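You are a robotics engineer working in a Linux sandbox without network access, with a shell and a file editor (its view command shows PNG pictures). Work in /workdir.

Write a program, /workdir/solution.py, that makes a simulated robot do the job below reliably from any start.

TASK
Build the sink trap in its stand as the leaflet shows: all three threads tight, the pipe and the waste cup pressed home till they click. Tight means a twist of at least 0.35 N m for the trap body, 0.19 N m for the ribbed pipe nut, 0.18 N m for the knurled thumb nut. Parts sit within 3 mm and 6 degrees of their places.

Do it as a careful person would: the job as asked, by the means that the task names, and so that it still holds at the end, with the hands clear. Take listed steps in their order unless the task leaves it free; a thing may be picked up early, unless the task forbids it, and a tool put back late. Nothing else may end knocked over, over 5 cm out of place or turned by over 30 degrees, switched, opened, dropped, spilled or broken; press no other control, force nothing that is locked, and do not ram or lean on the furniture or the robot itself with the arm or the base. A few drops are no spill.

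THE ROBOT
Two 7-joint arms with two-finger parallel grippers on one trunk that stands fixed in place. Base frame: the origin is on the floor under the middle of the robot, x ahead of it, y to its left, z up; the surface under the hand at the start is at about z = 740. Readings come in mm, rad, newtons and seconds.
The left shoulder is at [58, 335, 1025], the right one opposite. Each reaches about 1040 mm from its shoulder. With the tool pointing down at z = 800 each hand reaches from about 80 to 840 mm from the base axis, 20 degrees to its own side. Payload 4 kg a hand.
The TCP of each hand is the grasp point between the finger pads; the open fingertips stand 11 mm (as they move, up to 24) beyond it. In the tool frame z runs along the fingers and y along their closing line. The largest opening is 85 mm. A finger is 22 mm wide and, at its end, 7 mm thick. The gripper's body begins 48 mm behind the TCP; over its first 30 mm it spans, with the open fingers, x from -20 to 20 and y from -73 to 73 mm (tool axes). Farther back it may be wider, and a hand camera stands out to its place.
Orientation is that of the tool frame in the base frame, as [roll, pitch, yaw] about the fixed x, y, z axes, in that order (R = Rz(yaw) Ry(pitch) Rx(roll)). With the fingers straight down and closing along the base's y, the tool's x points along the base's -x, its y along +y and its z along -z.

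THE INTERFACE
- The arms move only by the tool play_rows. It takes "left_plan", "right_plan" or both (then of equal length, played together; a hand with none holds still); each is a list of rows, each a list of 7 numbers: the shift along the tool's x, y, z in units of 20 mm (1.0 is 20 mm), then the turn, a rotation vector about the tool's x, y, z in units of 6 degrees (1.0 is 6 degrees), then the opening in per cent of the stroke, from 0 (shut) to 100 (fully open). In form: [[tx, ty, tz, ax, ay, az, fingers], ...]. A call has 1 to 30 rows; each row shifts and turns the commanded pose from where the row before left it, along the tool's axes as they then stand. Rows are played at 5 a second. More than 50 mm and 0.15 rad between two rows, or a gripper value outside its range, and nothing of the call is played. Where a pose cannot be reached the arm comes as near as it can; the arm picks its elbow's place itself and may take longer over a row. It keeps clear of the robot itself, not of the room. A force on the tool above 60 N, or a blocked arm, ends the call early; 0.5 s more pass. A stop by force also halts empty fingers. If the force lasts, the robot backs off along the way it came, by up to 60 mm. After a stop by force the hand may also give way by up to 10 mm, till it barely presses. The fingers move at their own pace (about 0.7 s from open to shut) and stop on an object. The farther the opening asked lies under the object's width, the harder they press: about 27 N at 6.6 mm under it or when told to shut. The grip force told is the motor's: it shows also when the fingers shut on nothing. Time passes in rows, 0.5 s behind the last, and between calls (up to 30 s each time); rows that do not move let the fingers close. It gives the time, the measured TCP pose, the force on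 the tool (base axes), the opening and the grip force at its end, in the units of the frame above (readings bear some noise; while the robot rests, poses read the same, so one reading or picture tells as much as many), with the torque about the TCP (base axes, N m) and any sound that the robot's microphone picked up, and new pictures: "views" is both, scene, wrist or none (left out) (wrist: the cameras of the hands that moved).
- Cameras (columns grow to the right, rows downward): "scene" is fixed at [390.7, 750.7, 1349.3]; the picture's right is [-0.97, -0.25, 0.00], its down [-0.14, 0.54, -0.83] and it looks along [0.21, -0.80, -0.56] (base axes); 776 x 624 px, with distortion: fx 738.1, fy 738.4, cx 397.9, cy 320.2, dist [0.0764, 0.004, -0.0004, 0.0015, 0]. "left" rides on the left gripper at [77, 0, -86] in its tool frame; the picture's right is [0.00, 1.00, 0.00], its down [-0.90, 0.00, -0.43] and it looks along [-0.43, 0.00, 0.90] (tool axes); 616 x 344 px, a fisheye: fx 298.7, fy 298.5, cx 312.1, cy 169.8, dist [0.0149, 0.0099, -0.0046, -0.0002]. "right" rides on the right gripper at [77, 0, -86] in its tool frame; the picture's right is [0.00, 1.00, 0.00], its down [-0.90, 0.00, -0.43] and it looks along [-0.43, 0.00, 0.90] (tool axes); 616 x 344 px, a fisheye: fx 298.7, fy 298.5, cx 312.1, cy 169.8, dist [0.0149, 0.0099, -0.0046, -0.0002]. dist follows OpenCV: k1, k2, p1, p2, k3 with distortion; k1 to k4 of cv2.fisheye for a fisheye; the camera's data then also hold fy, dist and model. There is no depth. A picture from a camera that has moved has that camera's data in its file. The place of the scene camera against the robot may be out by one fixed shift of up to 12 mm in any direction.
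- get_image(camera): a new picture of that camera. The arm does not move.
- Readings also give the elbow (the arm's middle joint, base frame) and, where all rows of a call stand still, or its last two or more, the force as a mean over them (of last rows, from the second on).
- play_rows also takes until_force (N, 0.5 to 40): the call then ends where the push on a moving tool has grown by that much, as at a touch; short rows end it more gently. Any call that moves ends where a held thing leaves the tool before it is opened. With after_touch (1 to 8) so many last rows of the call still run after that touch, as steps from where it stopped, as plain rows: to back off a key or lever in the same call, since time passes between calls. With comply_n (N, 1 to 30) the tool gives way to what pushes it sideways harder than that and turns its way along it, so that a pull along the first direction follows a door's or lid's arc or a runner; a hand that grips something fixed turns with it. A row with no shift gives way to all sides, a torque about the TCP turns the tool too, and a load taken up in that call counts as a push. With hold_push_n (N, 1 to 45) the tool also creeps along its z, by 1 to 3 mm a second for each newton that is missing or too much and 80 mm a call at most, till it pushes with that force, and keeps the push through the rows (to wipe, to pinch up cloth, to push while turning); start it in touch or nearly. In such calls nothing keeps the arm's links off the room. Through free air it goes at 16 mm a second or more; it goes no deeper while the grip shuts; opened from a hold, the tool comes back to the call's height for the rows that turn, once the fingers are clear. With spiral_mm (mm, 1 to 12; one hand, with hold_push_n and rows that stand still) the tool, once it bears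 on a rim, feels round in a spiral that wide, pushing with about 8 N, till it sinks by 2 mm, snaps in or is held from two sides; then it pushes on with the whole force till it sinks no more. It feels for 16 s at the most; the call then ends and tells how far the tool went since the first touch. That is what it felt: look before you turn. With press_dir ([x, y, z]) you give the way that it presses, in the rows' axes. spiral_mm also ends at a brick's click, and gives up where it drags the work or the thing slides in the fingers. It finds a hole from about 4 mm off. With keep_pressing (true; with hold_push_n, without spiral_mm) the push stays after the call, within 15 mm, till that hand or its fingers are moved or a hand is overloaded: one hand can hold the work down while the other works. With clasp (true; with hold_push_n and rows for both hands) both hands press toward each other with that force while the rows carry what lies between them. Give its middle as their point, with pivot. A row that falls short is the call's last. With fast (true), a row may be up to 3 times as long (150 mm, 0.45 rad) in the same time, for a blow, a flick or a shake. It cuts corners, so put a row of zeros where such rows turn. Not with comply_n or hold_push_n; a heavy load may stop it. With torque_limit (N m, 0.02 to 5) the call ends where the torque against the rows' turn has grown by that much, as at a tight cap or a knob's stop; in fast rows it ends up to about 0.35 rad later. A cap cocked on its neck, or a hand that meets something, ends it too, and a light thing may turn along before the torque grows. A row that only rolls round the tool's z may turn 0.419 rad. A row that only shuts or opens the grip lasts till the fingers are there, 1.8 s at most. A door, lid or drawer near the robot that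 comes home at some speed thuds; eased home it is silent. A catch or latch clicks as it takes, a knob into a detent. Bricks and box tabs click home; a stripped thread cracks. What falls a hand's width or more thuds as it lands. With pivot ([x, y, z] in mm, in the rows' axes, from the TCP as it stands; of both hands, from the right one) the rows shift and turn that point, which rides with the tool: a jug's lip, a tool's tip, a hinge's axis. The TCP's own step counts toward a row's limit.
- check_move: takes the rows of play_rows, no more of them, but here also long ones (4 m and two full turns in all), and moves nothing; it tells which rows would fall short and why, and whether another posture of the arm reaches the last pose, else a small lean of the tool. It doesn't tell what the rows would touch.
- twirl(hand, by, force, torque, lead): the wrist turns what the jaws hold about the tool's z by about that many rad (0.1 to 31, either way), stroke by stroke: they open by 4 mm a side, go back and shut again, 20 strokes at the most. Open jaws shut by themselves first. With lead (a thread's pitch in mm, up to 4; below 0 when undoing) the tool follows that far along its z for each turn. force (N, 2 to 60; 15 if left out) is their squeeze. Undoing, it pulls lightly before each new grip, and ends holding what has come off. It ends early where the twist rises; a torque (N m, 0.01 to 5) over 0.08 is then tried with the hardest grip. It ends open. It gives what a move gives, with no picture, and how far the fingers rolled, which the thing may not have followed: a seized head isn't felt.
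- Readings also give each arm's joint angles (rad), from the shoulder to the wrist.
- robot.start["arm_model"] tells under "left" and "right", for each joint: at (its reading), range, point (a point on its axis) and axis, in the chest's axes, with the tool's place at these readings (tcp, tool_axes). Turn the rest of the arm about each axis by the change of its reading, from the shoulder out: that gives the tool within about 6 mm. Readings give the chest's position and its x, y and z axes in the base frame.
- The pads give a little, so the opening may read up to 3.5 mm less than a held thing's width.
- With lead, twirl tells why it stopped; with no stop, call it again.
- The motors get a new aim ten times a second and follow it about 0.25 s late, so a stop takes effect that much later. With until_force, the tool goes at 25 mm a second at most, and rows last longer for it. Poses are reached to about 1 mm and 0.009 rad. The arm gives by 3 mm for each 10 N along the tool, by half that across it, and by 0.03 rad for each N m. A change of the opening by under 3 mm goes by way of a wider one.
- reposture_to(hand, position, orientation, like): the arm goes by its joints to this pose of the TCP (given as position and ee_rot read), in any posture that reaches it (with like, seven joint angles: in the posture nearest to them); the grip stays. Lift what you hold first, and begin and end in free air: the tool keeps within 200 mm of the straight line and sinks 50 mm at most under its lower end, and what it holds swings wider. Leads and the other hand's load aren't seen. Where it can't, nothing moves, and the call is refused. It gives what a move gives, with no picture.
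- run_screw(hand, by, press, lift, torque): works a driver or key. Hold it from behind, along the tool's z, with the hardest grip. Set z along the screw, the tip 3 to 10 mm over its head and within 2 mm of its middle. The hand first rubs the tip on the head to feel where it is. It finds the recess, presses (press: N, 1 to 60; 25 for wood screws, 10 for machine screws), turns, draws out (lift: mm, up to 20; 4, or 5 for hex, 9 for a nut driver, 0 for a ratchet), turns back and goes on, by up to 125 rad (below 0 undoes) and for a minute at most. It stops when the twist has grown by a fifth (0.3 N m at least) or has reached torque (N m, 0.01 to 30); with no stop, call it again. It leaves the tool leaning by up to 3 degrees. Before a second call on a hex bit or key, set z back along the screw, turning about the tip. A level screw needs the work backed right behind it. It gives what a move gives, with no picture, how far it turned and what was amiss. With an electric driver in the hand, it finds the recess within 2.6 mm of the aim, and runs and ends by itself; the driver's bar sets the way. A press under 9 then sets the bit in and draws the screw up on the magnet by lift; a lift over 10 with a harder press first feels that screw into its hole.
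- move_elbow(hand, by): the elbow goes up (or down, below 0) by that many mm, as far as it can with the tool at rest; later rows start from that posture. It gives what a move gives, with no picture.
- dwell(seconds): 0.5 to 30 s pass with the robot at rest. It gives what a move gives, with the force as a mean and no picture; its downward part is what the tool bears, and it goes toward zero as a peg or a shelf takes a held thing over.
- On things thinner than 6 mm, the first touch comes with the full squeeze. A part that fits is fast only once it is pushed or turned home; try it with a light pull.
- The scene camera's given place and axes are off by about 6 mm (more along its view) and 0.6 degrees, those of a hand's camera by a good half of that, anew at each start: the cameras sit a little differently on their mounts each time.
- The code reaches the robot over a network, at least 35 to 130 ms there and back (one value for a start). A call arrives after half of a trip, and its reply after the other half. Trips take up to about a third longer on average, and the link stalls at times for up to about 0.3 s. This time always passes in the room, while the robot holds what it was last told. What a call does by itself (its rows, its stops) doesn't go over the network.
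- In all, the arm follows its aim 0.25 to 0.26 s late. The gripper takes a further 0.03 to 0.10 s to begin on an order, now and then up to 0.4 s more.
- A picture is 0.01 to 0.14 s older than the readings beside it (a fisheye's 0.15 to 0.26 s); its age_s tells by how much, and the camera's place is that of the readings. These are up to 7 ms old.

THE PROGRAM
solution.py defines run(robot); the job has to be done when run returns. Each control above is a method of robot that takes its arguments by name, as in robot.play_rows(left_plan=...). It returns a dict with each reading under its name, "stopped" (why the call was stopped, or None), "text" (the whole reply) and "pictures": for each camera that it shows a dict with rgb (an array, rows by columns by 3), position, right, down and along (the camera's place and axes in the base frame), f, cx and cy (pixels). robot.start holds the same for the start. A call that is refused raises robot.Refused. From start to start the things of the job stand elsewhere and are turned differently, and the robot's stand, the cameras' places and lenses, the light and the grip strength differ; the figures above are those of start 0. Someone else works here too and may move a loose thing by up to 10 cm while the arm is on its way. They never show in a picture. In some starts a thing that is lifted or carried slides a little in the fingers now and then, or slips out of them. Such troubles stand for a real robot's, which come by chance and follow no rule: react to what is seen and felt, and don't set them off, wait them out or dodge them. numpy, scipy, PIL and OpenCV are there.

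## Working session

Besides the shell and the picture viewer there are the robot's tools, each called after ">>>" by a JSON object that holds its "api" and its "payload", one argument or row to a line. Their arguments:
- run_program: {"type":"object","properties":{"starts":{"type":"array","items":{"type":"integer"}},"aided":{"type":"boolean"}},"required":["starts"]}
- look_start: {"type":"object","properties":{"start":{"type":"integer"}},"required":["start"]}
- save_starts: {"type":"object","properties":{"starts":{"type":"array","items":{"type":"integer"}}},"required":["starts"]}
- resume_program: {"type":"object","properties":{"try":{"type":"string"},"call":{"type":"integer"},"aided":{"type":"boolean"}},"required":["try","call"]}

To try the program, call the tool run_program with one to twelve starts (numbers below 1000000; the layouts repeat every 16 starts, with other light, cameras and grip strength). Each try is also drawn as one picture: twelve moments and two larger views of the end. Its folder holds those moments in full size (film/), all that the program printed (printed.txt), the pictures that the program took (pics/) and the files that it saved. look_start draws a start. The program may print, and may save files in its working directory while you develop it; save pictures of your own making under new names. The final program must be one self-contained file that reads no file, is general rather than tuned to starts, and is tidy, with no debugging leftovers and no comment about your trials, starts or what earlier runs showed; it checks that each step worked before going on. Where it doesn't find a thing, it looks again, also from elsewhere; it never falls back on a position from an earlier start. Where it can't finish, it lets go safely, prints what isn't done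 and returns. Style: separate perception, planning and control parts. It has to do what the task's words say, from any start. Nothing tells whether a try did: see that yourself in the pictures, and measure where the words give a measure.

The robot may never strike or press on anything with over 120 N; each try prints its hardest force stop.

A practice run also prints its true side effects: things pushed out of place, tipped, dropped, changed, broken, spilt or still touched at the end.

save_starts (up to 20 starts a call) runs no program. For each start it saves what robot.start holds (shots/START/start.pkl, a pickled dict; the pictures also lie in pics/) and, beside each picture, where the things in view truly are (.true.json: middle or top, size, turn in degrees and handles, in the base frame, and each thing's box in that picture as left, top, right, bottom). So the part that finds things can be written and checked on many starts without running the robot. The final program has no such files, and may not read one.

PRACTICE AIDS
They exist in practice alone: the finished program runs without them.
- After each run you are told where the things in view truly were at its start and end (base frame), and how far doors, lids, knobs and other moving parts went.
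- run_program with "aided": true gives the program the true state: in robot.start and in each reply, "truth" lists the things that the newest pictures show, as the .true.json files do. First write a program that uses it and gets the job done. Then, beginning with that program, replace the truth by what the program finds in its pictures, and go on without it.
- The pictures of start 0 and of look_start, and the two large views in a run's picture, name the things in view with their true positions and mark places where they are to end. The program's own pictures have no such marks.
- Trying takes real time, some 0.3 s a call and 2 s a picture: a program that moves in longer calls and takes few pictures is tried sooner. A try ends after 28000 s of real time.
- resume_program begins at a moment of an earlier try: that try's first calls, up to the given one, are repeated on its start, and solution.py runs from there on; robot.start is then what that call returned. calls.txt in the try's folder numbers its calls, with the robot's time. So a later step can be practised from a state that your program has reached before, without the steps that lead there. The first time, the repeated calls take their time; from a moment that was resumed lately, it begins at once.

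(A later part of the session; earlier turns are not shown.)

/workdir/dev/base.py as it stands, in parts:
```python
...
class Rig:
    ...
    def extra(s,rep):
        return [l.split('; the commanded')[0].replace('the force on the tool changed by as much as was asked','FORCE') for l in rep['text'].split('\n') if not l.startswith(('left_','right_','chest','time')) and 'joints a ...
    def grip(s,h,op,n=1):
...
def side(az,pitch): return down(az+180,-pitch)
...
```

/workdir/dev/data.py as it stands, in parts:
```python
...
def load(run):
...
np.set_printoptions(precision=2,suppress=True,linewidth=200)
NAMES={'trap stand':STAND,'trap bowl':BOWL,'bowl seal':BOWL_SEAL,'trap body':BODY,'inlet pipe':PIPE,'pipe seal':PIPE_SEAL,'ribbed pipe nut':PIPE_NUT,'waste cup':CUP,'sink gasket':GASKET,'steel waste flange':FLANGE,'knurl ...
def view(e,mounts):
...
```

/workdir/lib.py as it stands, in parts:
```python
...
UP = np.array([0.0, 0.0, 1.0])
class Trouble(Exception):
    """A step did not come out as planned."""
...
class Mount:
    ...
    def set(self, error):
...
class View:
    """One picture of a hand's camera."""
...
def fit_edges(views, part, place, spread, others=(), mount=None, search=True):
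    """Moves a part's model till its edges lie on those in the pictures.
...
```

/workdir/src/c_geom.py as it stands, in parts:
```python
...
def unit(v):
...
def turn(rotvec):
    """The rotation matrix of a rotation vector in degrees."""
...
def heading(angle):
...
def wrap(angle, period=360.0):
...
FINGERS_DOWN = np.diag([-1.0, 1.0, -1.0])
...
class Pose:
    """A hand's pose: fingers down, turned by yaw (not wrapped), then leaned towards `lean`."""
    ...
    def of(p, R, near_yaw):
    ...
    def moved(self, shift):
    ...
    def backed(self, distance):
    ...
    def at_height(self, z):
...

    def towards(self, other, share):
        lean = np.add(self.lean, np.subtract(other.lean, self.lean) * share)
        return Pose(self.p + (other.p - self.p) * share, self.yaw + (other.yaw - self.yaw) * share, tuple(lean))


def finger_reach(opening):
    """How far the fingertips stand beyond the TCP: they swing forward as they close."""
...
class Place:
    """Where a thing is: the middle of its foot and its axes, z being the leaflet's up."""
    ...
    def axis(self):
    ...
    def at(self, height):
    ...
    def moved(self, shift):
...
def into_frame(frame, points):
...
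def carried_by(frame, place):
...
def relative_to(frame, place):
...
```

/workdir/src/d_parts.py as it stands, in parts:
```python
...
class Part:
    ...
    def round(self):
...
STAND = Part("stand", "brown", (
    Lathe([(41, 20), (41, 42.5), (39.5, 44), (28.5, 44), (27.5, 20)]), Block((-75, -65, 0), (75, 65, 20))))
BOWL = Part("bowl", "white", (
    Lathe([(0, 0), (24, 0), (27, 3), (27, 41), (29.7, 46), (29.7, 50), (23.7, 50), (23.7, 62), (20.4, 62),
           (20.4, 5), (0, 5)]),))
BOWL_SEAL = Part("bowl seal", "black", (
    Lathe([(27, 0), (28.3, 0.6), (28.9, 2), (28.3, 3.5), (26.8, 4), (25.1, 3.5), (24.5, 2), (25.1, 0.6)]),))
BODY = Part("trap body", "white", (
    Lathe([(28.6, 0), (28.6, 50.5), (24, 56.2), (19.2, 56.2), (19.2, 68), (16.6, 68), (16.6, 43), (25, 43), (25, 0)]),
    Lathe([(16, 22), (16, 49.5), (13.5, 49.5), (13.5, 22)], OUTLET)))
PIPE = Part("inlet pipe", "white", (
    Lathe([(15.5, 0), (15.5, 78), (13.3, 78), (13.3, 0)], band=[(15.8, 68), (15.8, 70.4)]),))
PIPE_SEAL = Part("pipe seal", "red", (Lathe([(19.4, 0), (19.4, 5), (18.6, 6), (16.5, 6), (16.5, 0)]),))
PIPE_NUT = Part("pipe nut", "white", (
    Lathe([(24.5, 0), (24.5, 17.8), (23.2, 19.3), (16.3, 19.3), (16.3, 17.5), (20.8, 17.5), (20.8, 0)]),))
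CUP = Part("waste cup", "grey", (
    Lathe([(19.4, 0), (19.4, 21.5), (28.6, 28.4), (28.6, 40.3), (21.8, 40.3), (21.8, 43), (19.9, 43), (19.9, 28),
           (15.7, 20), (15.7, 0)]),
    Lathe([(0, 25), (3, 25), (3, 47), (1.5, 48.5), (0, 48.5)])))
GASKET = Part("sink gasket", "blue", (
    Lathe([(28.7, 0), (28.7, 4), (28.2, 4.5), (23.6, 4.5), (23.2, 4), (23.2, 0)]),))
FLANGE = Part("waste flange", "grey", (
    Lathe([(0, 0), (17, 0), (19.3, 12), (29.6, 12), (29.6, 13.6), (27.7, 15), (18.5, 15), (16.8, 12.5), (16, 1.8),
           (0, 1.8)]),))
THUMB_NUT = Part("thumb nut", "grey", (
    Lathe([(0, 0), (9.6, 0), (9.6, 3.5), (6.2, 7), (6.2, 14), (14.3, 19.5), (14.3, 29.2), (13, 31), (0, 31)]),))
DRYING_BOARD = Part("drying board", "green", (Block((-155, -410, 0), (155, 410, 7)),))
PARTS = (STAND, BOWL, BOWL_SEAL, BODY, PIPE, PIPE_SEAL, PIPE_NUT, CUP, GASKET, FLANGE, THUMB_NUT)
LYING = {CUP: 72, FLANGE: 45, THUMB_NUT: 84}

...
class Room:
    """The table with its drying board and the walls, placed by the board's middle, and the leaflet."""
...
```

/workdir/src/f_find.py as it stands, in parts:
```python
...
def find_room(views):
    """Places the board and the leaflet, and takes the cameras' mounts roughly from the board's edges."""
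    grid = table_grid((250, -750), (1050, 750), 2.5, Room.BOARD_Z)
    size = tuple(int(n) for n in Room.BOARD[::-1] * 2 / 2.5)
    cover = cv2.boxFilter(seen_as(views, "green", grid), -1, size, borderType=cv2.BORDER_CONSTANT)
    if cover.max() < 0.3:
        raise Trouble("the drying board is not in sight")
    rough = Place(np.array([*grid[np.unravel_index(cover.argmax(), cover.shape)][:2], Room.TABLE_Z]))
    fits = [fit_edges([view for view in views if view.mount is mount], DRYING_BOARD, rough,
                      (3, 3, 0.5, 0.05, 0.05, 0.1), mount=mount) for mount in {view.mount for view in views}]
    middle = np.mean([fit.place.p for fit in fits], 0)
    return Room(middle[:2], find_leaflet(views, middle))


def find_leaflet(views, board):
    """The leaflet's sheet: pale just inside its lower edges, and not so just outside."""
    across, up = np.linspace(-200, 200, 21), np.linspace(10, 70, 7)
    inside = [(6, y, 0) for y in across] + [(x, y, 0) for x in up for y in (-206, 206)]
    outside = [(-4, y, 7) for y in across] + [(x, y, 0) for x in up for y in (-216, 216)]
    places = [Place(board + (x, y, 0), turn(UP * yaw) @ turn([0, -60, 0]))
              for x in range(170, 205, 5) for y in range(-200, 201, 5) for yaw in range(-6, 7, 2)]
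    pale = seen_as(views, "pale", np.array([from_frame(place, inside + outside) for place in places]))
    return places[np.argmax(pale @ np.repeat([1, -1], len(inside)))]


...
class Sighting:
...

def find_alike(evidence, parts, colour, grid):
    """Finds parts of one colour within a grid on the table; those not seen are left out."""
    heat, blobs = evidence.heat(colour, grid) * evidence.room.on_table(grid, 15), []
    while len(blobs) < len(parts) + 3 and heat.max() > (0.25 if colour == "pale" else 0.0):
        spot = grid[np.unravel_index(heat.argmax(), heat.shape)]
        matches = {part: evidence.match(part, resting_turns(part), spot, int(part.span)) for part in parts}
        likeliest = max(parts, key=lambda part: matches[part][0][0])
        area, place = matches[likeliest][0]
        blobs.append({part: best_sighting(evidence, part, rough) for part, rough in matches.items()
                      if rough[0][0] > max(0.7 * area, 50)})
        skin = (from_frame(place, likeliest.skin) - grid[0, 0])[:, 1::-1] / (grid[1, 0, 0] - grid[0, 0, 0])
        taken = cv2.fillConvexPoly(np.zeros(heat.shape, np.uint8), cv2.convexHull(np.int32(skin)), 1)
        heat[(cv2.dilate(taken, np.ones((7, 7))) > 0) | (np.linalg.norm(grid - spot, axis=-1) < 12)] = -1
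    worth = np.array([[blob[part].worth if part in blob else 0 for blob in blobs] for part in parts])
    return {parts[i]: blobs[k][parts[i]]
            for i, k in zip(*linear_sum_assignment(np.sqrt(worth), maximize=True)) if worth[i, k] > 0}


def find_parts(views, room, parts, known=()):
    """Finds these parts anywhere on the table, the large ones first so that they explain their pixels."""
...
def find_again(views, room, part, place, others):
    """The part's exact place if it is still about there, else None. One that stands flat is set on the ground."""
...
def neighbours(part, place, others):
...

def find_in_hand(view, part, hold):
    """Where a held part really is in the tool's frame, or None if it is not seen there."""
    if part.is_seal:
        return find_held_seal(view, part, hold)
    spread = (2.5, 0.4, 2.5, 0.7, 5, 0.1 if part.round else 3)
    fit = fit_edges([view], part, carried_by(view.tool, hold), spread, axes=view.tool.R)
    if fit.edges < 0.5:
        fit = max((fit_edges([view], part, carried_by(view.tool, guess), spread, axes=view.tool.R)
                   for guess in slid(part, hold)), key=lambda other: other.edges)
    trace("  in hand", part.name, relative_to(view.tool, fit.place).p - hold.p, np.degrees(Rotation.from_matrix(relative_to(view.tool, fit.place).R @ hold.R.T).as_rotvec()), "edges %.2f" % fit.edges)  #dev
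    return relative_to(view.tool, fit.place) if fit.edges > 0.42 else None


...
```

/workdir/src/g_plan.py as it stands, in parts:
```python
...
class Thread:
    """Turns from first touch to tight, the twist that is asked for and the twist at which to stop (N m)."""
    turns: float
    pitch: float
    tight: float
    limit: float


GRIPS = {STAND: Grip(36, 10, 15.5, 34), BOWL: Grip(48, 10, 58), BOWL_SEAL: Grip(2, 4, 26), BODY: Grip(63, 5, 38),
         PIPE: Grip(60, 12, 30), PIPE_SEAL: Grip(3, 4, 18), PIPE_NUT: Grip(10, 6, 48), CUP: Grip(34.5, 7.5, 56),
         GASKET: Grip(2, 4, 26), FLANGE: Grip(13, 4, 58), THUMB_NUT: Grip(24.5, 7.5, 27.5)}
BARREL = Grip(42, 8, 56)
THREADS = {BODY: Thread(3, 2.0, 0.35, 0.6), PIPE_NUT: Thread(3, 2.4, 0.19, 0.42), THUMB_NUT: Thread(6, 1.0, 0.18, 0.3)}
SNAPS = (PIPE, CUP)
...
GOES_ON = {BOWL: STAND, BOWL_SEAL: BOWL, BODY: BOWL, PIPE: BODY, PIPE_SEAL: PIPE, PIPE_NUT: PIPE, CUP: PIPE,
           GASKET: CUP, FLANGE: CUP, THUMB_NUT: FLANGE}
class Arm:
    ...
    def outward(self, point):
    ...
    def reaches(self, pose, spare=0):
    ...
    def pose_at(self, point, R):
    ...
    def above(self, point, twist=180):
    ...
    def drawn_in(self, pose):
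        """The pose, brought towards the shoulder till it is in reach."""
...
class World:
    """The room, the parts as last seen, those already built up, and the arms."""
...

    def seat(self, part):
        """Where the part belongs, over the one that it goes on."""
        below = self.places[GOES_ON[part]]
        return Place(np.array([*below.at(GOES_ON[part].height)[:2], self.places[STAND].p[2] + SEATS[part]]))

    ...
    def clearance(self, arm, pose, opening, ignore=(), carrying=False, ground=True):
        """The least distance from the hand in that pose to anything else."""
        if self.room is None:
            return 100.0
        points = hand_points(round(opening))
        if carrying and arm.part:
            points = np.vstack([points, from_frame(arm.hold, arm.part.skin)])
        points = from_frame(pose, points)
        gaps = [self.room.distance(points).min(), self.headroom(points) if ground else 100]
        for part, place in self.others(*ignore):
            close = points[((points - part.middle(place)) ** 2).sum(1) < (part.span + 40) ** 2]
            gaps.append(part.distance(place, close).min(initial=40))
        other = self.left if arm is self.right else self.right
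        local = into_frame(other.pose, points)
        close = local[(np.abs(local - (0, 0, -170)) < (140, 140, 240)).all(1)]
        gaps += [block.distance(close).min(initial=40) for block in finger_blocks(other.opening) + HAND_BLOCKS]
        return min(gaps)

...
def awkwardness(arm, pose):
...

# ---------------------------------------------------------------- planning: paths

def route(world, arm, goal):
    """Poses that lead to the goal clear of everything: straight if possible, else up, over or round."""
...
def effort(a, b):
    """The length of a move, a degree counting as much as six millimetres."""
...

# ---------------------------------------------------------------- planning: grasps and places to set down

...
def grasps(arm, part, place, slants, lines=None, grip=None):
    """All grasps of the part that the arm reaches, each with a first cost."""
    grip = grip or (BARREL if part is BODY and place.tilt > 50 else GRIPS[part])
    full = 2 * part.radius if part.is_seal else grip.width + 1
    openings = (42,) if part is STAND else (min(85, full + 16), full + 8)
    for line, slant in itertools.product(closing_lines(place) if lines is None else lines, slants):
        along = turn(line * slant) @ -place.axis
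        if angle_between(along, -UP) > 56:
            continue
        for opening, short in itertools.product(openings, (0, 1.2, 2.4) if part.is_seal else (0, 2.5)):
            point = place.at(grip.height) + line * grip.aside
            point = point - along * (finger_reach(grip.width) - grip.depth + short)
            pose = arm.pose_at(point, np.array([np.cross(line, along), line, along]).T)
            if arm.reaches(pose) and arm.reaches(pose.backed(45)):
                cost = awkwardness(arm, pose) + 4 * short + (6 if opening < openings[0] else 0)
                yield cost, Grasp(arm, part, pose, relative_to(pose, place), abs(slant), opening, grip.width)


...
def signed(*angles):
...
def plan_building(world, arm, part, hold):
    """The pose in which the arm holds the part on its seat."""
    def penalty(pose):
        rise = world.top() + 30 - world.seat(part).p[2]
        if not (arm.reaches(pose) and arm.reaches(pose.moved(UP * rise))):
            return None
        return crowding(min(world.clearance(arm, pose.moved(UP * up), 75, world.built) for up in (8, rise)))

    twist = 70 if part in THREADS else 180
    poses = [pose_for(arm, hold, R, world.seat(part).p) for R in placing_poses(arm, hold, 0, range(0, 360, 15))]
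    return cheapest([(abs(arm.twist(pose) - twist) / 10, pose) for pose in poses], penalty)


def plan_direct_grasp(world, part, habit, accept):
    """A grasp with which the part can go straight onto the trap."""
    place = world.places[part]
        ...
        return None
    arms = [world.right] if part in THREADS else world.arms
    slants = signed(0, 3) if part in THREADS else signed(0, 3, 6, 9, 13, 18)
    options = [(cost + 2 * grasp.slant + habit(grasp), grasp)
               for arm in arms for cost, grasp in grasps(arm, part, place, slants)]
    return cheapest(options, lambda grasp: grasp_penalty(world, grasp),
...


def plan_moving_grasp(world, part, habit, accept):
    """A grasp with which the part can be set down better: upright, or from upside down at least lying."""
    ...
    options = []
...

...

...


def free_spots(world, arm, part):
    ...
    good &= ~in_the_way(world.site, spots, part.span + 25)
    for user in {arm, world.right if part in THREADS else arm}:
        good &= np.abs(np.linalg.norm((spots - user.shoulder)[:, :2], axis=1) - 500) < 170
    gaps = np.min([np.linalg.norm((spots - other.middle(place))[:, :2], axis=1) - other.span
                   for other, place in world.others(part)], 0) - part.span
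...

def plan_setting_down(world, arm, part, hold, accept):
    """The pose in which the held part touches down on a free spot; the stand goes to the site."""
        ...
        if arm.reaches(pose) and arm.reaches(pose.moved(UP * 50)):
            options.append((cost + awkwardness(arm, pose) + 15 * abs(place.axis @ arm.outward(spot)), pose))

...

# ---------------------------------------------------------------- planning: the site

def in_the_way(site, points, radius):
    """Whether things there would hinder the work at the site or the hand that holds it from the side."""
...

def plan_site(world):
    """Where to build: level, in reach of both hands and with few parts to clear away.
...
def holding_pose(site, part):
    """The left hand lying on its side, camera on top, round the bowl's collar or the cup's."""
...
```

View /workdir/start0/pics/000_scene.png

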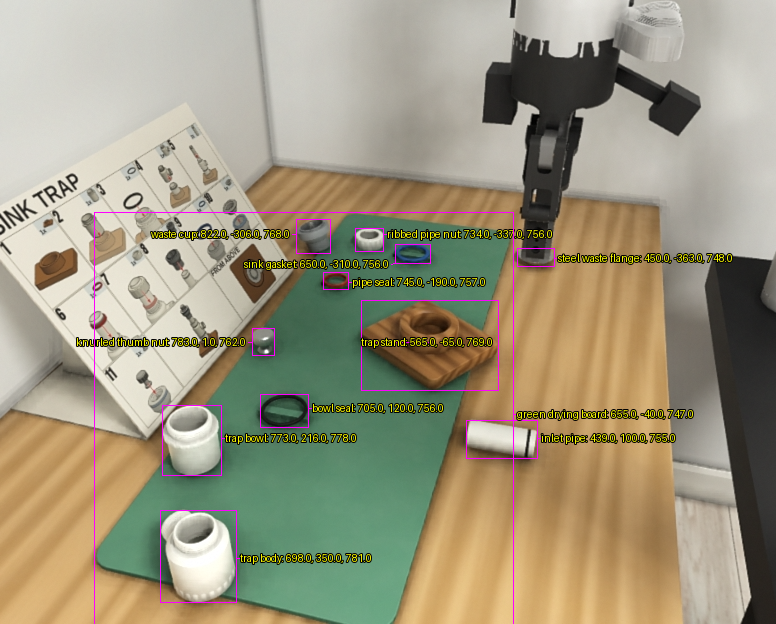

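```bash
cd /workdir; cut -c1-400 runs/032_start6/printed.txt; ls runs/030_start11 runs/030_start11/pics; cut -c1-300 runs/030_start11/printed.txt | tail -50; python3 w/lay.py
```

```text
['stopped', 'text', 'time', 'left_position', 'left_ee_rot', 'left_force', 'left_moment', 'left_opening', 'left_finger_force', 'left_joint angles', 'left_elbow', 'right_position', 'right_ee_rot', 'right_force', 'right_moment', 'right_opening', 'right_finger_force', 'right_joint angles', 'right_elbow', 'chest position', 'chest axes', 'truth', 'pictures', 'arm_model'] 2
{'at': [0.45413, 0.58277, 1.02206, 1.4289, -0.49655, 1.40342, -2.56668], 'range': [[-3.05433, 3.05433], [-2.19911, 2.19911], [-3.05433, 3.05433], [0.03491, 2.53073], [-3.05433, 3.05433], [-2.04204, 2.04204], [-3.05433, 3.05433]], 'point': [[60.0, 330.0, -128.4], [62.4, 334.8, 0.0], [169.2, 289.8, 175.6], [275.9, 234.0, 348.3], [451.1, 340.7, 310.7], [538.8, 397.3, 293.1], [539.0, 397.2, 125.6]], '
cpu 0.41271441200000003
9.7 [0.213, -0.03, 0.424, 1.976, 0.009, 1.192, 0.379] [52.7, 337.1, 1446.1] [339.7, 389.9, 1020.0] None ['time: 9.7']
16.4 [-0.148, -0.017, 0.063, 1.967, 0.003, 1.19, 0.386] [51.7, -334.0, 1448.1] [339.8, -390.1, 1019.8] None ['time: 16.4']
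{'stopped': None, 'text': 'every row is in reach', 'every row is in reach': '', 'truth': [{'name': 'trap stand', 'centre': [742.0, 282.0, 769.0], 'size': [150.0, 130.0, 44.0], 'yaw': -49.0, 'tilt': 0, 'foot_top_z': [747.0, 791.0]}, {'name': 'trap bowl', 'centre': [527.0, 98.0, 778.0], 'size': [59.0, 59.0, 62.0], 'yaw': -43.0, 'tilt': 0, 'foot_top_z': [747.0, 809.0]}, {'name': 'bowl seal', 'centre'
{'stopped': None, 'text': 'left hand would fall short: row 2 (row 2: joint 4 at its end (1 is at the shoulder); short by 473.0 mm and 0.314 rad; no clear posture reaches the last pose from here)', 'left hand would fall short': 'row 2 (row 2: joint 4 at its end (1 is at the shoulder); short by 473.0 mm and 0.314 rad; no clear posture reaches the last pose from here)', 'truth': [{'name': 'trap stand
{'stopped': None, 'text': 'every row is in reach', 'every row is in reach': '', 'truth': [{'name': 'trap stand', 'centre': [742.0, 282.0, 769.0], 'size': [150.0, 130.0, 44.0], 'yaw': -49.0, 'tilt': 0, 'foot_top_z': [747.0, 791.0]}, {'name': 'trap bowl', 'centre': [527.0, 98.0, 778.0], 'size': [59.0, 59.0, 62.0], 'yaw': -43.0, 'tilt': 0, 'foot_top_z': [747.0, 809.0]}, {'name': 'bowl seal', 'centre'
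{'stopped': None, 'time': 17.9, 'left_position': [339.9, 390.0, 1019.9], 'left_ee_rot': [3.138, -0.002, -0.171], 'left_force': [-0.2, 0.6, 0.2], 'left_mean force': [0.22, 0.08, -0.21], 'left_moment': [0.04, 0.0, -0.01], 'left_opening': 85.3, 'left_finger_force': 0.1, 'left_joint angles': [0.213, -0.03, 0.424, 1.976, 0.009, 1.192, 0.379], 'left_elbow': [53.7, 336.8, 1443.6], "left joints allow a tu
runs/030_start11:
calls.txt
film
film.png
pics
printed.txt
solution.py

runs/030_start11/pics:
552_left.json
552_left.png
596_left.json
596_left.png
total 1837.3954546549962
right grip 47.05882352941177 -> 40.5 0.1 p [ 527.3   17.2 1002.8] F [0.0, 0.2, -0.8] M [-0.04, 0.02, -0.01]
r at [ 526.2   17.9 1002.3] ypr [20.2   0.13  0.35] F [-0.8, 0.3, 0.2] M [0.02, -0.05, -0.04] op 40.5 0.1 j7 2.405 t 753.3
right grip 0 -> 27.6 40.8 p [ 526.5   17.7 1003.1] F [-0.4, -0.2, 0.1] M [-0.02, 0.03, -0.05]
r at [ 526.4   18.1 1002.2] ypr [74.4   0.31  0.09] F [-0.9, -0.3, 0.5] M [-0.02, 0.13, 0.01] op 27.6 41.4 j7 -2.454 t 763.1
   T knurled thumb nut [526.0, 18.0, 978.0] 137.0 0 [963.0, 994.0]
   T waste cup [526.0, 18.0, 951.0] -156.0 0 [927.0, 976.0]
total 2142.991576297607
right grip 47.05882352941177 -> 40.7 0.1 p [ 526.7   17.8 1001.5] F [-0.1, -0.2, 0.7] M [0.0, 0.02, 0.03]
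r at [ 526.3   17.  1001.6] ypr [20.14  0.03  0.09] F [-0.8, -0.9, -0.5] M [0.0, -0.01, 0.01] op 40.7 0.1 j7 2.398 t 769.6
right grip 0 -> 27.7 40.8 p [ 525.9   17.7 1001.9] F [-0.6, -0.2, 0.9] M [-0.01, 0.04, 0.02]
r at [ 525.8   17.7 1001.8] ypr [-27.71  -0.1    0.18] F [1.5, -0.3, 0.5] M [0.03, 0.0, -0.05] op 27.7 40.5 j7 1.63 t 772.9 stopped in row 6 (right hand): the torque grew by the amount asked
   T knurled thumb nut [526.0, 18.0, 978.0] 89.0 0 [963.0, 994.0]
   T waste cup [526.0, 18.0, 951.0] -156.0 0 [927.0, 975.0]
total 2190.699394351834
 yaw -31.5 z 1001.8 Mz 0.00 Fz 0.3 left -0.04 85.0 [963.0, 994.0] 18.0 27.7
 yaw -35.5 z 1001.7 Mz 0.09 Fz -0.7 left -0.09 81.0 [963.0, 994.0] 18.0 27.7
 yaw -39.7 z 1001.7 Mz 0.11 Fz 1.5 left -0.12 77.0 [963.0, 994.0] 18.0 27.7
 yaw -43.6 z 1001.7 Mz 0.17 Fz 0.0 left -0.17 73.0 [963.0, 994.0] 18.0 27.7
 yaw -47.5 z 1001.7 Mz 0.17 Fz -0.7 left -0.20 70.0 [963.0, 994.0] 18.0 27.7
 yaw -51.3 z 1001.7 Mz 0.15 Fz -0.2 left -0.17 66.0 [963.0, 994.0] 18.0 27.7
 yaw -55.5 z 1001.7 Mz 0.26 Fz -0.6 left -0.30 62.0 [963.0, 994.0] 18.0 27.7
 yaw -59.4 z 1001.6 Mz 0.26 Fz -0.7 left -0.30 58.0 [963.0, 994.0] 18.0 27.7
 yaw -63.4 z 1001.5 Mz 0.18 Fz 0.4 left -0.15 55.0 [963.0, 994.0] 18.0 27.7
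 yaw -67.1 z 1001.4 Mz 0.39 Fz 0.2 left -0.37 52.0 [963.0, 994.0] 18.0 27.7
 yaw -71.3 z 1001.2 Mz 0.33 Fz -0.1 left -0.35 50.0 [963.0, 994.0] 18.0 27.7
 yaw -75.3 z 1001.3 Mz 0.31 Fz 0.3 left -0.33 48.0 [963.0, 994.0] 18.0 28.1
 yaw -79.2 z 1001.4 Mz 0.21 Fz -2.0 left -0.20 48.0 [963.0, 994.0] 18.0 28.1
 yaw -83.4 z 1001.2 Mz 0.14 Fz -0.3 left -0.12 48.0 [963.0, 994.0] 18.0 27.5
 yaw -87.4 z 1001.3 Mz 0.20 Fz 0.1 left -0.18 47.0 [963.0, 994.0] 18.0 27.5
 yaw -91.1 z 1001.1 Mz 0.42 Fz 1.1 left -0.39 47.0 [963.0, 994.0] 18.0 27.5
 yaw -95.2 z 1001.2 Mz 0.28 Fz 1.1 left -0.25 47.0 [963.0, 994.0] 18.0 28.0
 yaw -99.3 z 1001.0 Mz 0.13 Fz -0.2 left -0.11 46.0 [963.0, 994.0] 18.0 28.0
 yaw -103.5 z 1001.1 Mz 0.08 Fz 0.0 left -0.10 47.0 [963.0, 994.0] 18.0 27.6
 yaw -107.4 z 1001.8 Mz 0.35 Fz -1.3 left -0.33 46.0 [964.0, 995.0] 18.0 27.6
 yaw -111.2 z 1001.6 Mz 0.33 Fz -0.9 left -0.40 46.0 [963.0, 994.0] 18.0 27.6
 yaw -115.3 z 1001.5 Mz 0.26 Fz -0.8 left -0.19 45.0 [963.0, 994.0] 18.0 27.9
 yaw -119.4 z 1001.4 Mz 0.22 Fz -0.3 left -0.17 45.0 [963.0, 994.0] 18.0 27.9
 yaw -123.5 z 1001.6 Mz 0.15 Fz -1.0 left -0.12 45.0 [963.0, 994.0] 18.0 27.8
 yaw -127.4 z 1001.7 Mz 0.33 Fz -1.6 left -0.35 45.0 [963.0, 995.0] 18.0 27.8
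   T knurled thumb nut [526.0, 17.0, 979.0] 45.0 0 [963.0, 995.0]
   T waste cup [526.0, 17.0, 952.0] -157.0 0 [928.0, 976.0]
   T inlet pipe [526.0, 17.0, 905.0] -178.0 0 [866.0, 944.0]
   T steel waste flange [526.0, 17.0, 968.0] -160.0 0 [960.0, 976.0]
   T sink gasket [526.0, 17.0, 970.0] -100.0 0 [968.0, 973.0]
 yaw -125.3 z 1001.3 Mz -0.18 Fz -0.2 left 0.20 46.0 [963.0, 994.0] 19.0 27.8
 yaw -122.1 z 1001.4 Mz -0.16 Fz -0.5 left 0.15 46.0 [963.0, 994.0] 19.0 27.8
 yaw -119.5 z 1001.3 Mz -0.39 Fz 0.0 left 0.39 47.0 [963.0, 994.0] 19.0 27.8
 yaw -116.4 z 1001.3 Mz -0.28 Fz -0.5 left 0.22 50.0 [963.0, 994.0] 19.0 27.8
 yaw -113.4 z 1001.5 Mz -0.33 Fz 0.3 left 0.34 52.0 [963.0, 994.0] 19.0 28.1
0 (565.0, -65.0) -33.0 0 [747.0, 791.0] board (655.0, -40.0) L (646, 1062) R (574, 1171)
1 (605.0, 41.0) 24.0 0 [747.0, 791.0] board (655.0, 60.0) L (621, 1105) R (664, 1026)
2 (459.0, -188.0) 70.0 3 [739.0, 792.0] board (655.0, 10.0) L (659, 1036) R (427, 1311)
3 (729.0, -98.0) 64.0 0 [747.0, 791.0] board (655.0, -90.0) L (799, None) R (712, 891)
4 (559.0, -164.0) 84.0 0 [747.0, 791.0] board (603.0, -33.0) L (707, 909) R (529, 1222)
5 (655.0, -40.0) -90.0 0 [747.0, 791.0] board (655.0, -40.0) L (705, 916) R (666, 1022)
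6 (742.0, 282.0) -49.0 0 [747.0, 791.0] board (655.0, -40.0) L (686, 974) R (921, None)
7 (640.0, -32.0) 178.0 0 [747.0, 791.0] board (655.0, -40.0) L (688, 968) R (656, 1042)
8 (608.0, 34.0) -95.0 0 [747.0, 791.0] board (655.0, 10.0) L (627, 1095) R (662, 1030)
9 (451.0, -63.0) 178.0 3 [740.0, 792.0] board (655.0, -40.0) L (559, 1189) R (478, 1271)
10 (653.0, 26.0) 91.0 0 [747.0, 791.0] board (655.0, 60.0) L (670, 1012) R (696, 946)
11 (526.0, 17.0) -110.0 0 [747.0, 791.0] board (605.0, 10.0) L (566, 1181) R (586, 1156)
12 (623.0, -88.0) 171.0 0 [747.0, 791.0] board (655.0, -40.0) L (706, 913) R (617, 1112)
13 (527.0, 66.0) 1.0 0 [747.0, 791.0] board (605.0, 10.0) L (541, 1210) R (617, 1111)
14 (637.0, -10.0) -70.0 0 [747.0, 791.0] board (605.0, 10.0) L (674, 1004) R (664, 1026)
15 (605.0, -40.0) -90.0 0 [747.0, 791.0] board (605.0, -40.0) L (663, 1028) R (621, 1104)
```

```bash
cd /workdir; cat > src/h_control.py <<'EOF'


# ---------------------------------------------------------------- control

def row_between(a, b, opening):
    spin = Rotation.from_matrix(a.R.T @ b.R).as_rotvec(degrees=True)
    return [float(value) for value in (*into_frame(a, b.p) / 20, *spin / 6, min(opening / 0.85, 100))]


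def rows_through(poses, opening):
    return [row_between(a, b, opening) for a, b in zip(poses, poses[1:])]


def evenly(a, b, count):
    return [a.towards(b, share) for share in np.linspace(0, 1, max(int(np.ceil(count)), 1) + 1)]


def eased(start, stops):
    """Poses a row apart through the stops, slower near each."""
    poses = [start]
    for a, b in zip([start, *stops], stops):
        t = np.linspace(0, 1, int(effort(a, b) / 38) + 2)[1:]
        poses += [a.towards(b, share) for share in (t + 3 * t ** 2 - 2 * t ** 3) / 2]
    return poses


class Rig:
    """Drives the arms, and keeps what the world knows of them up to date."""
    ELBOW_UP = [0, 0.1, 0, 1.9, 0, 1.1, 0]

    def __init__(self, robot, world):
        self.robot, self.world, self.reply, self.sounds = robot, world, robot.start, []
        for arm in world.arms:
            arm.pose = arm.above(self.read(arm, "position"), 180 - self.wrist_angle(arm))
        self.note(robot.start)

    def read(self, arm, name):
        return np.array(self.reply[f"{arm.name}_{name}"], float)

    def wrist_angle(self, arm):
        return np.degrees(self.read(arm, "joint angles")[6])

    def note(self, reply):
        before = [self.wrist_angle(arm) for arm in self.world.arms]
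        self.reply = {**self.reply, **reply, "pictures": None}
        self.sounds += [line for line in reply["text"].splitlines() if line.startswith("heard")]
        for arm, angle in zip(self.world.arms, before):
            R = Rotation.from_euler("xyz", self.read(arm, "ee_rot")).as_matrix()
            rolled = arm.side * (angle - self.wrist_angle(arm))
            arm.pose = Pose.of(self.read(arm, "position"), R, arm.pose.yaw + rolled)
            arm.opening = float(self.read(arm, "opening"))
        return reply

    def heard(self, sound):
        """Whether that sound has come since this was last asked."""
        count = len(self.sounds)
        self.sounds = [line for line in self.sounds if sound not in line]
        return len(self.sounds) < count

    def play(self, plans, **options):
        """Plays each arm's rows. Returns whether one of the options' limits stopped them."""
        count = max(len(rows) for rows in plans.values())
        plans = {f"{arm.name}_plan": rows + [[0.0] * 6 + rows[-1][6:]] * (count - len(rows))
                 for arm, rows in plans.items()}
        for first in range(0, count, 30):
            stopped = self.note(self.robot.play_rows(
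                **{name: rows[first:first + 30] for name, rows in plans.items()}, **options))["stopped"] or ""
            for arm in self.world.arms:
                if arm.part and ("left the tool" in stopped or arm.opening < GRIPS[arm.part].width / 3):
                    name, arm.part = arm.part.name, None
                    raise Trouble(f"the {name} left the fingers")
            if stopped and "asked" not in stopped:
                raise Trouble(f"a move was stopped: {stopped}")
            if stopped:
                return True
        return False

    def follow(self, ways, still=0):
        """Moves arms through their lists of poses, and rests for so many rows."""
        paths = {arm: eased(arm.pose, way) for arm, way in ways.items()}
        self.play({arm: rows_through(path + path[-1:] * still, arm.asked) for arm, path in paths.items()})

    def move(self, arm, *way, still=0):
        self.follow({arm: way}, still)

    def travel(self, goals, still=0):
        """Takes arms to their goals by clear paths."""
        for _ in range(3):
            self.follow({arm: route(self.world, arm, goal) for arm, goal in goals.items()}, still)
            for arm in goals:
                self.raise_elbow(arm)
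            goals = {arm: goal for arm, goal in goals.items() if effort(arm.pose, goal) > 12}
            if not goals:
                return
            trace("  travel fell short", [(arm.name, arm.pose, goal) for arm, goal in goals.items()])  #dev
        raise Trouble("a hand did not get to its goal")

    def raise_elbow(self, arm):
        """Keeps the elbow from swinging out to the wall or down to the table."""
        line = unit(arm.pose.backed(309.5).p - arm.shoulder)
        elbow = self.read(arm, "elbow") - arm.shoulder
        elbow, up = elbow - line * (elbow @ line), unit(UP - line * line[2])
        top = up * np.linalg.norm(elbow)
        if np.linalg.norm(top - elbow) > 170:
            trace("  elbow", arm.name, self.read(arm, "elbow"), top - elbow)  #dev
            self.note(self.robot.move_elbow(hand=arm.name, by=float(min(top[2] - elbow[2], 300))))

    def unwind(self, arm):
        """Takes the arm to its home in a plain posture."""
        orientation = Rotation.from_matrix(arm.home.R).as_euler("xyz").tolist()
        try:
            self.note(self.robot.reposture_to(
                hand=arm.name, position=arm.home.p.tolist(), orientation=orientation, like=self.ELBOW_UP))
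            arm.pose = arm.pose_at(arm.pose.p, arm.pose.R)
        except self.robot.Refused:
            self.travel({arm: arm.home})

    def can_reach(self, arm, pose):
        if np.linalg.norm(pose.lean) < 25:
            return True
        over = arm.drawn_in(pose.backed(45).at_height(max(pose.p[2], 900)))
        rows = rows_through(evenly(arm.pose, over, 10) + evenly(over, pose, 3)[1:], arm.asked)
        return "fall short" not in self.robot.check_move(**{f"{arm.name}_plan": rows})["text"]

    def align(self, arm, goal, within=0.45):
        """Brings the hand to a pose close by, to a fraction of a millimetre."""
        for gain in (1.0, 0.8, 0.7, 0.6):
            if np.linalg.norm((goal.p - arm.pose.p) * (1, 1, 0.6)) > within or effort(arm.pose, goal) > 4:
                self.move(arm, arm.pose.towards(goal, gain), still=1)

    def feel(self, arm, goal, force, step):
        """Moves in steps of so many mm till it meets that force. Returns whether it did."""
        path = evenly(arm.pose, goal, effort(arm.pose, goal) / step)
        return self.play({arm: rows_through(path, arm.asked)}, until_force=force)

    def fingers(self, arm, opening):
        arm.asked = opening
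        self.play({arm: [row_between(arm.pose, arm.pose, opening)]})

    def squash(self, arm, widths):
        """Closes through these openings, drawing back so that the fingertips stay level, then shuts."""
        poses = [arm.pose.backed(finger_reach(width) - finger_reach(widths[0])) for width in widths]
        self.play({arm: [row_between(a, b, width) for a, b, width in zip(poses[:1] + poses, poses, widths)]})
        self.fingers(arm, 0)

    def roll(self, arm, angle, pace, **options):
        """Turns the hand clockwise by `pace` degrees a row. Returns how far it turned, and whether it met a limit."""
        start = arm.pose
        path = evenly(start, replace(start, yaw=start.yaw - angle), abs(angle) / pace)
        stopped = self.play({arm: rows_through(path, arm.asked)}, **options)
        return start.yaw - arm.pose.yaw, stopped

    def wait(self, seconds):
        self.note(self.robot.dwell(seconds=seconds))

    def look(self, arm):
        picture = self.note(self.robot.get_image(camera=arm.name))["pictures"][arm.name]
        return View(picture, arm.mount, arm.pose, arm.opening)

    def look_from(self, goals):
        self.travel(goals, still=2)
        return [self.look(arm) for arm in goals]
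EOF
cat > src/i_job.py <<'EOF'


# ---------------------------------------------------------------- the job: looking

def survey(rig, shift=0.0):
    """Pictures of the whole table from both hands."""
    views = []
    for x, y, z, yaw, lean in [(650, 130, 1025, 170, 22), (650, 330, 1025, 170, 22), (450, 330, 1050, 45, 0),
                               (430, 120, 1050, 5, 0)]:
        views += rig.look_from({arm: Pose(np.array([x - shift, (y + shift) * arm.side, z - shift / 3]),
                                          (yaw + shift / 2) * arm.side, (lean, 0)) for arm in rig.world.arms})
    go_home(rig, *rig.world.arms)
    return views


def locate(rig, parts, views=None):
    """Looks for these parts in the pictures, then over the whole table, then again from other places."""
    world = rig.world
    for part in parts:
        world.places.pop(part, None)
    for shift in ([None] if views else []) + [0, 45]:
        missing = [part for part in parts if part not in world.places]
        if missing:
            seen = views if shift is None else survey(rig, shift)
            world.places.update(find_parts(seen, world.room, missing, world.others()))
    report("located", *parts)  #dev


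def calibrate(rig):
    """Each hand looks at a seal from all round, which tells how its camera really sits."""
    world = rig.world
    targets = {world.left: BOWL_SEAL, world.right: GASKET}
    for _ in range(3):
        locate(rig, [seal for seal in targets.values() if seal not in world.places])
        poses = {arm: calibration_poses(world, arm, world.places[seal].p)
                 for arm, seal in targets.items() if seal in world.places}
        views = [view for goals in zip(*poses.values()) for view in rig.look_from(dict(zip(poses, goals)))]
        for arm in poses:
            seal = targets[arm]
            place = fit_mount([view for view in views if view.mount is arm.mount], world.room, seal,
                              world.places.pop(seal), world.others())
            if place:
                world.places[targets.pop(arm)] = place
        if not targets:
            return
    raise Trouble("the cameras could not be set")


def take_stock(rig):
    world = rig.world
    for arm in world.arms:
        rig.unwind(arm)
    views = survey(rig)
    world.room = find_room(views)
    locate(rig, PARTS, views)
    calibrate(rig)
    world.room = refit_room(views, world.room)


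def look_at_tower(rig, arm, pose, part):
    """Finds that built part exactly, seen from the pose; a held part is found in the hand as well."""
    world = rig.world
    for yaw in (0, 50, -50):
        turned = pose.turned(yaw, world.places[part].p)
        if yaw and not arm.reaches(turned):
            continue
        view, = rig.look_from({arm: arm.drawn_in(turned)})
        others = world.others(part)
        if arm.part:
            arm.hold = find_in_hand(view, arm.part, arm.hold) or arm.hold
            others.append((arm.part, carried_by(arm.pose, arm.hold)))
        place = find_upright(view, part, world.places[part], others)
        if place:
            world.shift_tower(part, place)
            report("tower", part)  #dev
            return view
    raise Trouble(f"the {part.name} is not where it was built")


# ---------------------------------------------------------------- the job: taking and setting down

def go_home(rig, *arms):
    away = {arm: arm.home for arm in arms if effort(arm.pose, arm.home) > 15}
    if away:
        rig.travel(away)


def pick_up(rig, part, planner):
    """Looks at the part from close by and lifts it. Returns the arm, or None if the planner has no grasp."""
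    world = rig.world
    for _ in range(5):
        if part not in world.places:
            locate(rig, [part])
        if part not in world.places:
            raise Trouble(f"the {part.name} is nowhere to be seen")
        grasp = planner(world, part, rig.can_reach)
        trace("grasp", part.name, grasp and (grasp.arm.name, grasp.pose, grasp.slant, grasp.opening))  #dev
        if grasp is None:
            return None
        arm = grasp.arm
        go_home(rig, world.other(arm))
        arm.asked = grasp.opening
        views = [rig.look_from({arm: arm.drawn_in(grasp.pose.backed(back))})[0] for back in (110, 45)]
        place = find_again(views, world.room, part, world.places[part], world.others(part))
        if place is None:
            poses = searching_poses(world, arm, world.places[part].p)
            locate(rig, [part], [rig.look_from({arm: pose})[0] for pose in poses])
            continue
        world.places[part] = place
        report("close", part)  #dev
        grasp = planner(world, part, rig.can_reach)
        if grasp and grasp.arm is arm and effort(arm.pose, grasp.pose.backed(45)) < 200:
            take(rig, grasp)
            return arm
    raise Trouble(f"the {part.name} does not stay where it is seen")


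def reach_in(rig, arm, pose, distance):
    """Comes to a pose along the fingers, and backs off if anything is in the way."""
    rig.align(arm, pose.backed(distance), within=1.0)
    if rig.feel(arm, pose, force=5, step=4):
        rig.move(arm, pose.backed(distance))
        raise Trouble(f"the {arm.name} hand met something")
    rig.align(arm, pose, within=0.6)


def take(rig, grasp):
    world, arm, part = rig.world, grasp.arm, grasp.part
    arm.asked = grasp.opening
    if part.is_seal:
        widths = np.linspace(2 * part.radius, grasp.width + 3, 6)
        reach_in(rig, arm, grasp.pose.backed(finger_reach(widths[0]) - finger_reach(grasp.width)), 45)
        rig.squash(arm, widths)
    else:
        reach_in(rig, arm, grasp.pose, 45)
        rig.fingers(arm, 0)
    trace("  gripped", part.name, arm.opening, rig.read(arm, "finger_force"), arm.pose.p - grasp.pose.p, rig.read(arm, "force"))  #dev
    if abs(arm.opening - grasp.width) > (9 if part.is_seal else 4):
        let_go(rig, arm, grasp.opening)
        raise Trouble(f"the {part.name} was not gripped well")
    arm.part, arm.hold = part, centred(relative_to(arm.pose, world.places.pop(part)), grasp.hold, part)
    rig.move(arm, arm.drawn_in(arm.pose.moved(UP * 35)))
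    report("lifted", part)  #dev


def let_go(rig, arm, opening, back=50):
    arm.part = None
    rig.fingers(arm, min(opening, 85))
    rig.move(arm, arm.drawn_in(arm.pose.backed(back)))


def set_down(rig, arm):
    """Sets the held part down on the table, feeling for it."""
    world, part = rig.world, arm.part
    for height in (35, 8):
        pose = plan_setting_down(world, arm, part, arm.hold, rig.can_reach)
        trace("set down", part.name, pose)  #dev
        if pose is None:
            raise Trouble(f"there is no place for the {part.name}")
        rig.travel({arm: pose.moved(UP * height)}, still=2)
        if height > 10:
            arm.hold = find_in_hand(rig.look(arm), part, arm.hold) or arm.hold
    rig.feel(arm, pose.moved(-UP * 12), force=3, step=1.5)
    place = carried_by(arm.pose, arm.hold)
    trace("  touched", arm.pose.p - pose.p)  #dev
    world.places[part] = world.room.rest(part, place.R, part.middle(place))
    let_go(rig, arm, 42 if part is STAND else max(arm.opening, 2 * part.radius * part.is_seal) + 14)
    report("set down", part)  #dev


def shift_part(rig, part):
    arm = pick_up(rig, part, plan_moving_grasp)
    if arm is None:
        raise Trouble(f"the {part.name} cannot be gripped where it lies")
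    set_down(rig, arm)
    return arm


def fetch(rig, part):
    """Gets the part into a hand so that it can be built in, turning it up or bringing it nearer first if need be."""
    for _ in range(5):
        arm = pick_up(rig, part, plan_direct_grasp)
        if arm:
            return arm
        shift_part(rig, part)
    raise Trouble(f"the {part.name} does not come upright")


def set_up_stand(rig):
    """Clears a site that both hands reach, and puts the stand there."""
    world = rig.world
    if STAND not in world.places:
        locate(rig, [STAND])
    if STAND not in world.places:
        raise Trouble("the stand is nowhere to be seen")
    world.site, blocking = plan_site(world)
    trace("site", world.site.p, world.site.yaw, [part.name for part in blocking])  #dev
    for part in blocking:
        shift_part(rig, part)
    if not np.allclose(world.site.p, world.places[STAND].p):
        shift_part(rig, STAND)
    stand = world.places[STAND]
    world.places[STAND] = world.room.rest(STAND, turn(UP * stand.yaw), stand.p)
    world.built.append(STAND)


# ---------------------------------------------------------------- the job: putting a part on the trap

def line_up(rig, arm, offset=(0, 0, 0)):
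    """Brings the held part just over the trap, on its axis. Returns the pose in which it would be seated."""
    world, part = rig.world, arm.part
    for looked in (False, True):
        pose = plan_building(world, arm, part, arm.hold)
        if pose is None:
            raise Trouble(f"the {part.name} cannot be built in as it is held")
        over = pose.moved(UP * (world.top() - world.seat(part).p[2]))
        if not looked:
            look_at_tower(rig, arm, over.moved(UP * 25 + heading(pose.yaw) * 55), GOES_ON[part])
    rig.move(arm, over.moved(UP * 25 + offset), over.moved(UP * 7 + offset))
    rig.align(arm, over.moved(UP * 7 + offset))
    report("lined up", part, GOES_ON[part])  #dev
    return pose.moved(offset)


def insert(rig, arm):
    """Lowers the held part till it rests on its seat or thread; one that snaps is pressed till it clicks."""
    world, part = rig.world, arm.part
    rest = THREADS[part].travel if part in THREADS else 0
    for offset in [0 * UP, 0 * UP, *(1.5 * heading(np.array([0, 180, 90, 270])))]:
        seated = line_up(rig, arm, offset)
        over = arm.pose
        rig.heard("snap")
        rig.feel(arm, seated.moved(UP * (rest - 6)), force=4, step=2)
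        trace("  first touch", arm.pose.p - seated.p, rig.read(arm, "force"), rig.sounds)  #dev
        if part in SNAPS and arm.pose.p[2] - seated.p[2] < 9:
            rig.feel(arm, arm.pose.moved(-UP * 12), force=9, step=1)
        gap = arm.pose.p[2] - seated.p[2] - rest
        trace("  inserted", part.name, "gap %.1f" % gap, rig.read(arm, "force"), rig.sounds)  #dev
        if rig.heard("snap") if part in SNAPS else gap < SEATED_WITHIN[part]:
            world.places[part] = replace(world.seat(part), R=turn(UP * carried_by(arm.pose, arm.hold).yaw)).moved(UP * rest)
            let_go(rig, arm, arm.opening + 16, back=over.p[2] - arm.pose.p[2] + 20)
            return
        rig.move(arm, over.moved(UP * 10))
    raise Trouble(f"the {part.name} does not go in")


def lay_seal(rig, arm):
    """Lets the squeezed seal spring round over its place, then brings it home with the fingertips."""
    world, part = rig.world, arm.part
    line_up(rig, arm)
    seat, rim = world.seat(part), world.top() if part is not GASKET else world.seat(part).p[2] + 3
    width = 2 * part.radius - 1
    rig.align(arm, arm.pose.at_height(rim + 1 + finger_reach(arm.opening)))
    arm.part = None
    rig.fingers(arm, width)
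    rig.wait(1)
    rig.fingers(arm, width + 12)
    report("released", part, GOES_ON[part])  #dev
    world.places[part] = seat
    middle = Pose(np.array([*seat.p[:2], world.top() + 35]), arm.pose.yaw)
    rig.move(arm, arm.pose.at_height(middle.p[2]))
    for yaw in (0, 90 if arm.twist(middle) < 180 else -90)[:1 if part is PIPE_SEAL else 2]:
        pose = replace(middle, yaw=middle.yaw + yaw * arm.side)
        if part is GASKET:
            centre_gasket(rig, arm, pose, seat)
        else:
            tamp(rig, arm, pose, part, seat)
        report("tamped", part, GOES_ON[part])  #dev


def tamp(rig, arm, pose, seal, seat):
    """Slides the fingertips down beside the tube that the seal is on."""
    arm.asked = 32.5 if seal is PIPE_SEAL else 50.0
    reach, top = finger_reach(arm.asked), rig.world.top()
    rig.align(arm, pose.at_height(top + 8 + reach))
    rig.feel(arm, pose.at_height(seat.p[2] + seal.height - 3 + reach), force=6, step=2)
    trace("  tamp", seal.name, arm.pose.p[2] - reach - seat.p[2] - seal.height, rig.read(arm, "force"), arm.opening)  #dev
    rig.move(arm, pose)


def centre_gasket(rig, arm, pose, seat):
    """Closes the fingers round the cup's rim, which pushes the gasket flush with it."""
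    arm.asked = 74
    rig.align(arm, pose, within=1.0)
    reach_in(rig, arm, pose.at_height(seat.p[2] - 4 + finger_reach(58)), 20)
    rig.fingers(arm, 56.5)
    rig.fingers(arm, 74)
    rig.move(arm, pose)


def put_on(rig, part):
    world = rig.world
    arm = next((arm for arm in world.arms if arm.part is part), None) or fetch(rig, part)
    if part.is_seal:
        lay_seal(rig, arm)
    else:
        insert(rig, arm)
    world.built.append(part)
    report("put on", part, GOES_ON[part])  #dev
    view = look_at_tower(rig, arm, inspecting_pose(world, arm), GOES_ON[part] if part.is_seal else part)
    find_seated(view, part, world.places[part], world.others(part))


# ---------------------------------------------------------------- the job: threads

def hold_tower(rig, part):
    """The left hand takes hold of the bowl or the cup from the side, so that it cannot turn."""
    world, arm = rig.world, rig.world.left
    pose = holding_pose(Place(np.array([*world.places[part].p[:2], world.places[STAND].p[2]]), world.site.R), part)
    go_home(rig, world.right)
    arm.asked = 85.0
    rig.travel({arm: pose.backed(80).at_height(max(pose.p[2] + 10, 900))})
    rig.travel({arm: pose.backed(80)})
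    trace("  holder", rig.read(arm, "joint angles"), rig.read(arm, "elbow"))  #dev
    rig.move(arm, pose.backed(50))
    reach_in(rig, arm, pose, 50)
    rig.fingers(arm, 0)
    trace("  holding", arm.opening, rig.read(arm, "force"))  #dev
    if abs(arm.opening - GRIPS[part].width) > 3.5:
        raise Trouble(f"the {part.name} is not held well")


def release_tower(rig):
    arm = rig.world.left
    let_go(rig, arm, 85, back=80)
    rig.travel({arm: arm.pose.at_height(max(arm.pose.p[2], 900))})
    go_home(rig, arm)


def grip_built(rig, arm, part, grip, yaw):
    """Grips a part of the trap from above."""
    world = rig.world
    pose = Pose(world.places[part].at(grip.height - grip.depth + finger_reach(grip.width)), yaw)
    rise = world.top() + 12 + finger_reach(grip.width) - pose.p[2]
    arm.asked = grip.width + 16
    rig.travel({arm: pose.backed(rise)})
    reach_in(rig, arm, pose, rise)
    shut_on(rig, arm, grip)
    return rise


def shut_on(rig, arm, grip):
    rig.fingers(arm, 0)
    trace("  shut", arm.opening, rig.read(arm, "finger_force"), rig.read(arm, "force"), rig.read(arm, "moment"), rig.sounds)  #dev
    if abs(arm.opening - grip.width) > 3.5:
        raise Trouble("the part to be turned is not between the fingers")


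def wind_back(rig, arm, part, grip):
    """Opens, turns back to the start of a stroke and grips again."""
    start = arm.above([*rig.world.places[part].p[:2], arm.pose.p[2]], FIRST_TWIST)
    rig.fingers(arm, grip.width + 13)
    rig.roll(arm, arm.pose.yaw - start.yaw, pace=22)
    rig.align(arm, start, within=0.6)
    shut_on(rig, arm, grip)


def stroke(rig, arm, part, angle, pace, limit):
    """One clockwise stroke with a light push. Returns how far it went, and whether the twist reached the limit."""
    world, thread = rig.world, THREADS[part]
    angle = min(angle, LAST_TWIST - arm.twist(arm.pose), rig.wrist_angle(arm) + 160)
    height = arm.pose.p[2]  #dev
    turned, stiff = rig.roll(arm, angle, pace, hold_push_n=3, torque_limit=limit)
    place = world.places[part].turned(turn(-UP * turned), world.places[part].p)
    world.places[part] = place.moved(UP * max(-thread.pitch * turned / 360, world.seat(part).p[2] - place.p[2]))
    trace("  stroke %.0f/%.0f" % (turned, angle), stiff, "dz %.1f" % (arm.pose.p[2] - height), rig.read(arm, "force"), rig.read(arm, "moment"), arm.opening, rig.sounds, truly(part))  #dev
    return turned, stiff


def tighten(rig, part):
    """The left hand holds the trap while the right one screws the part down till it is tight."""
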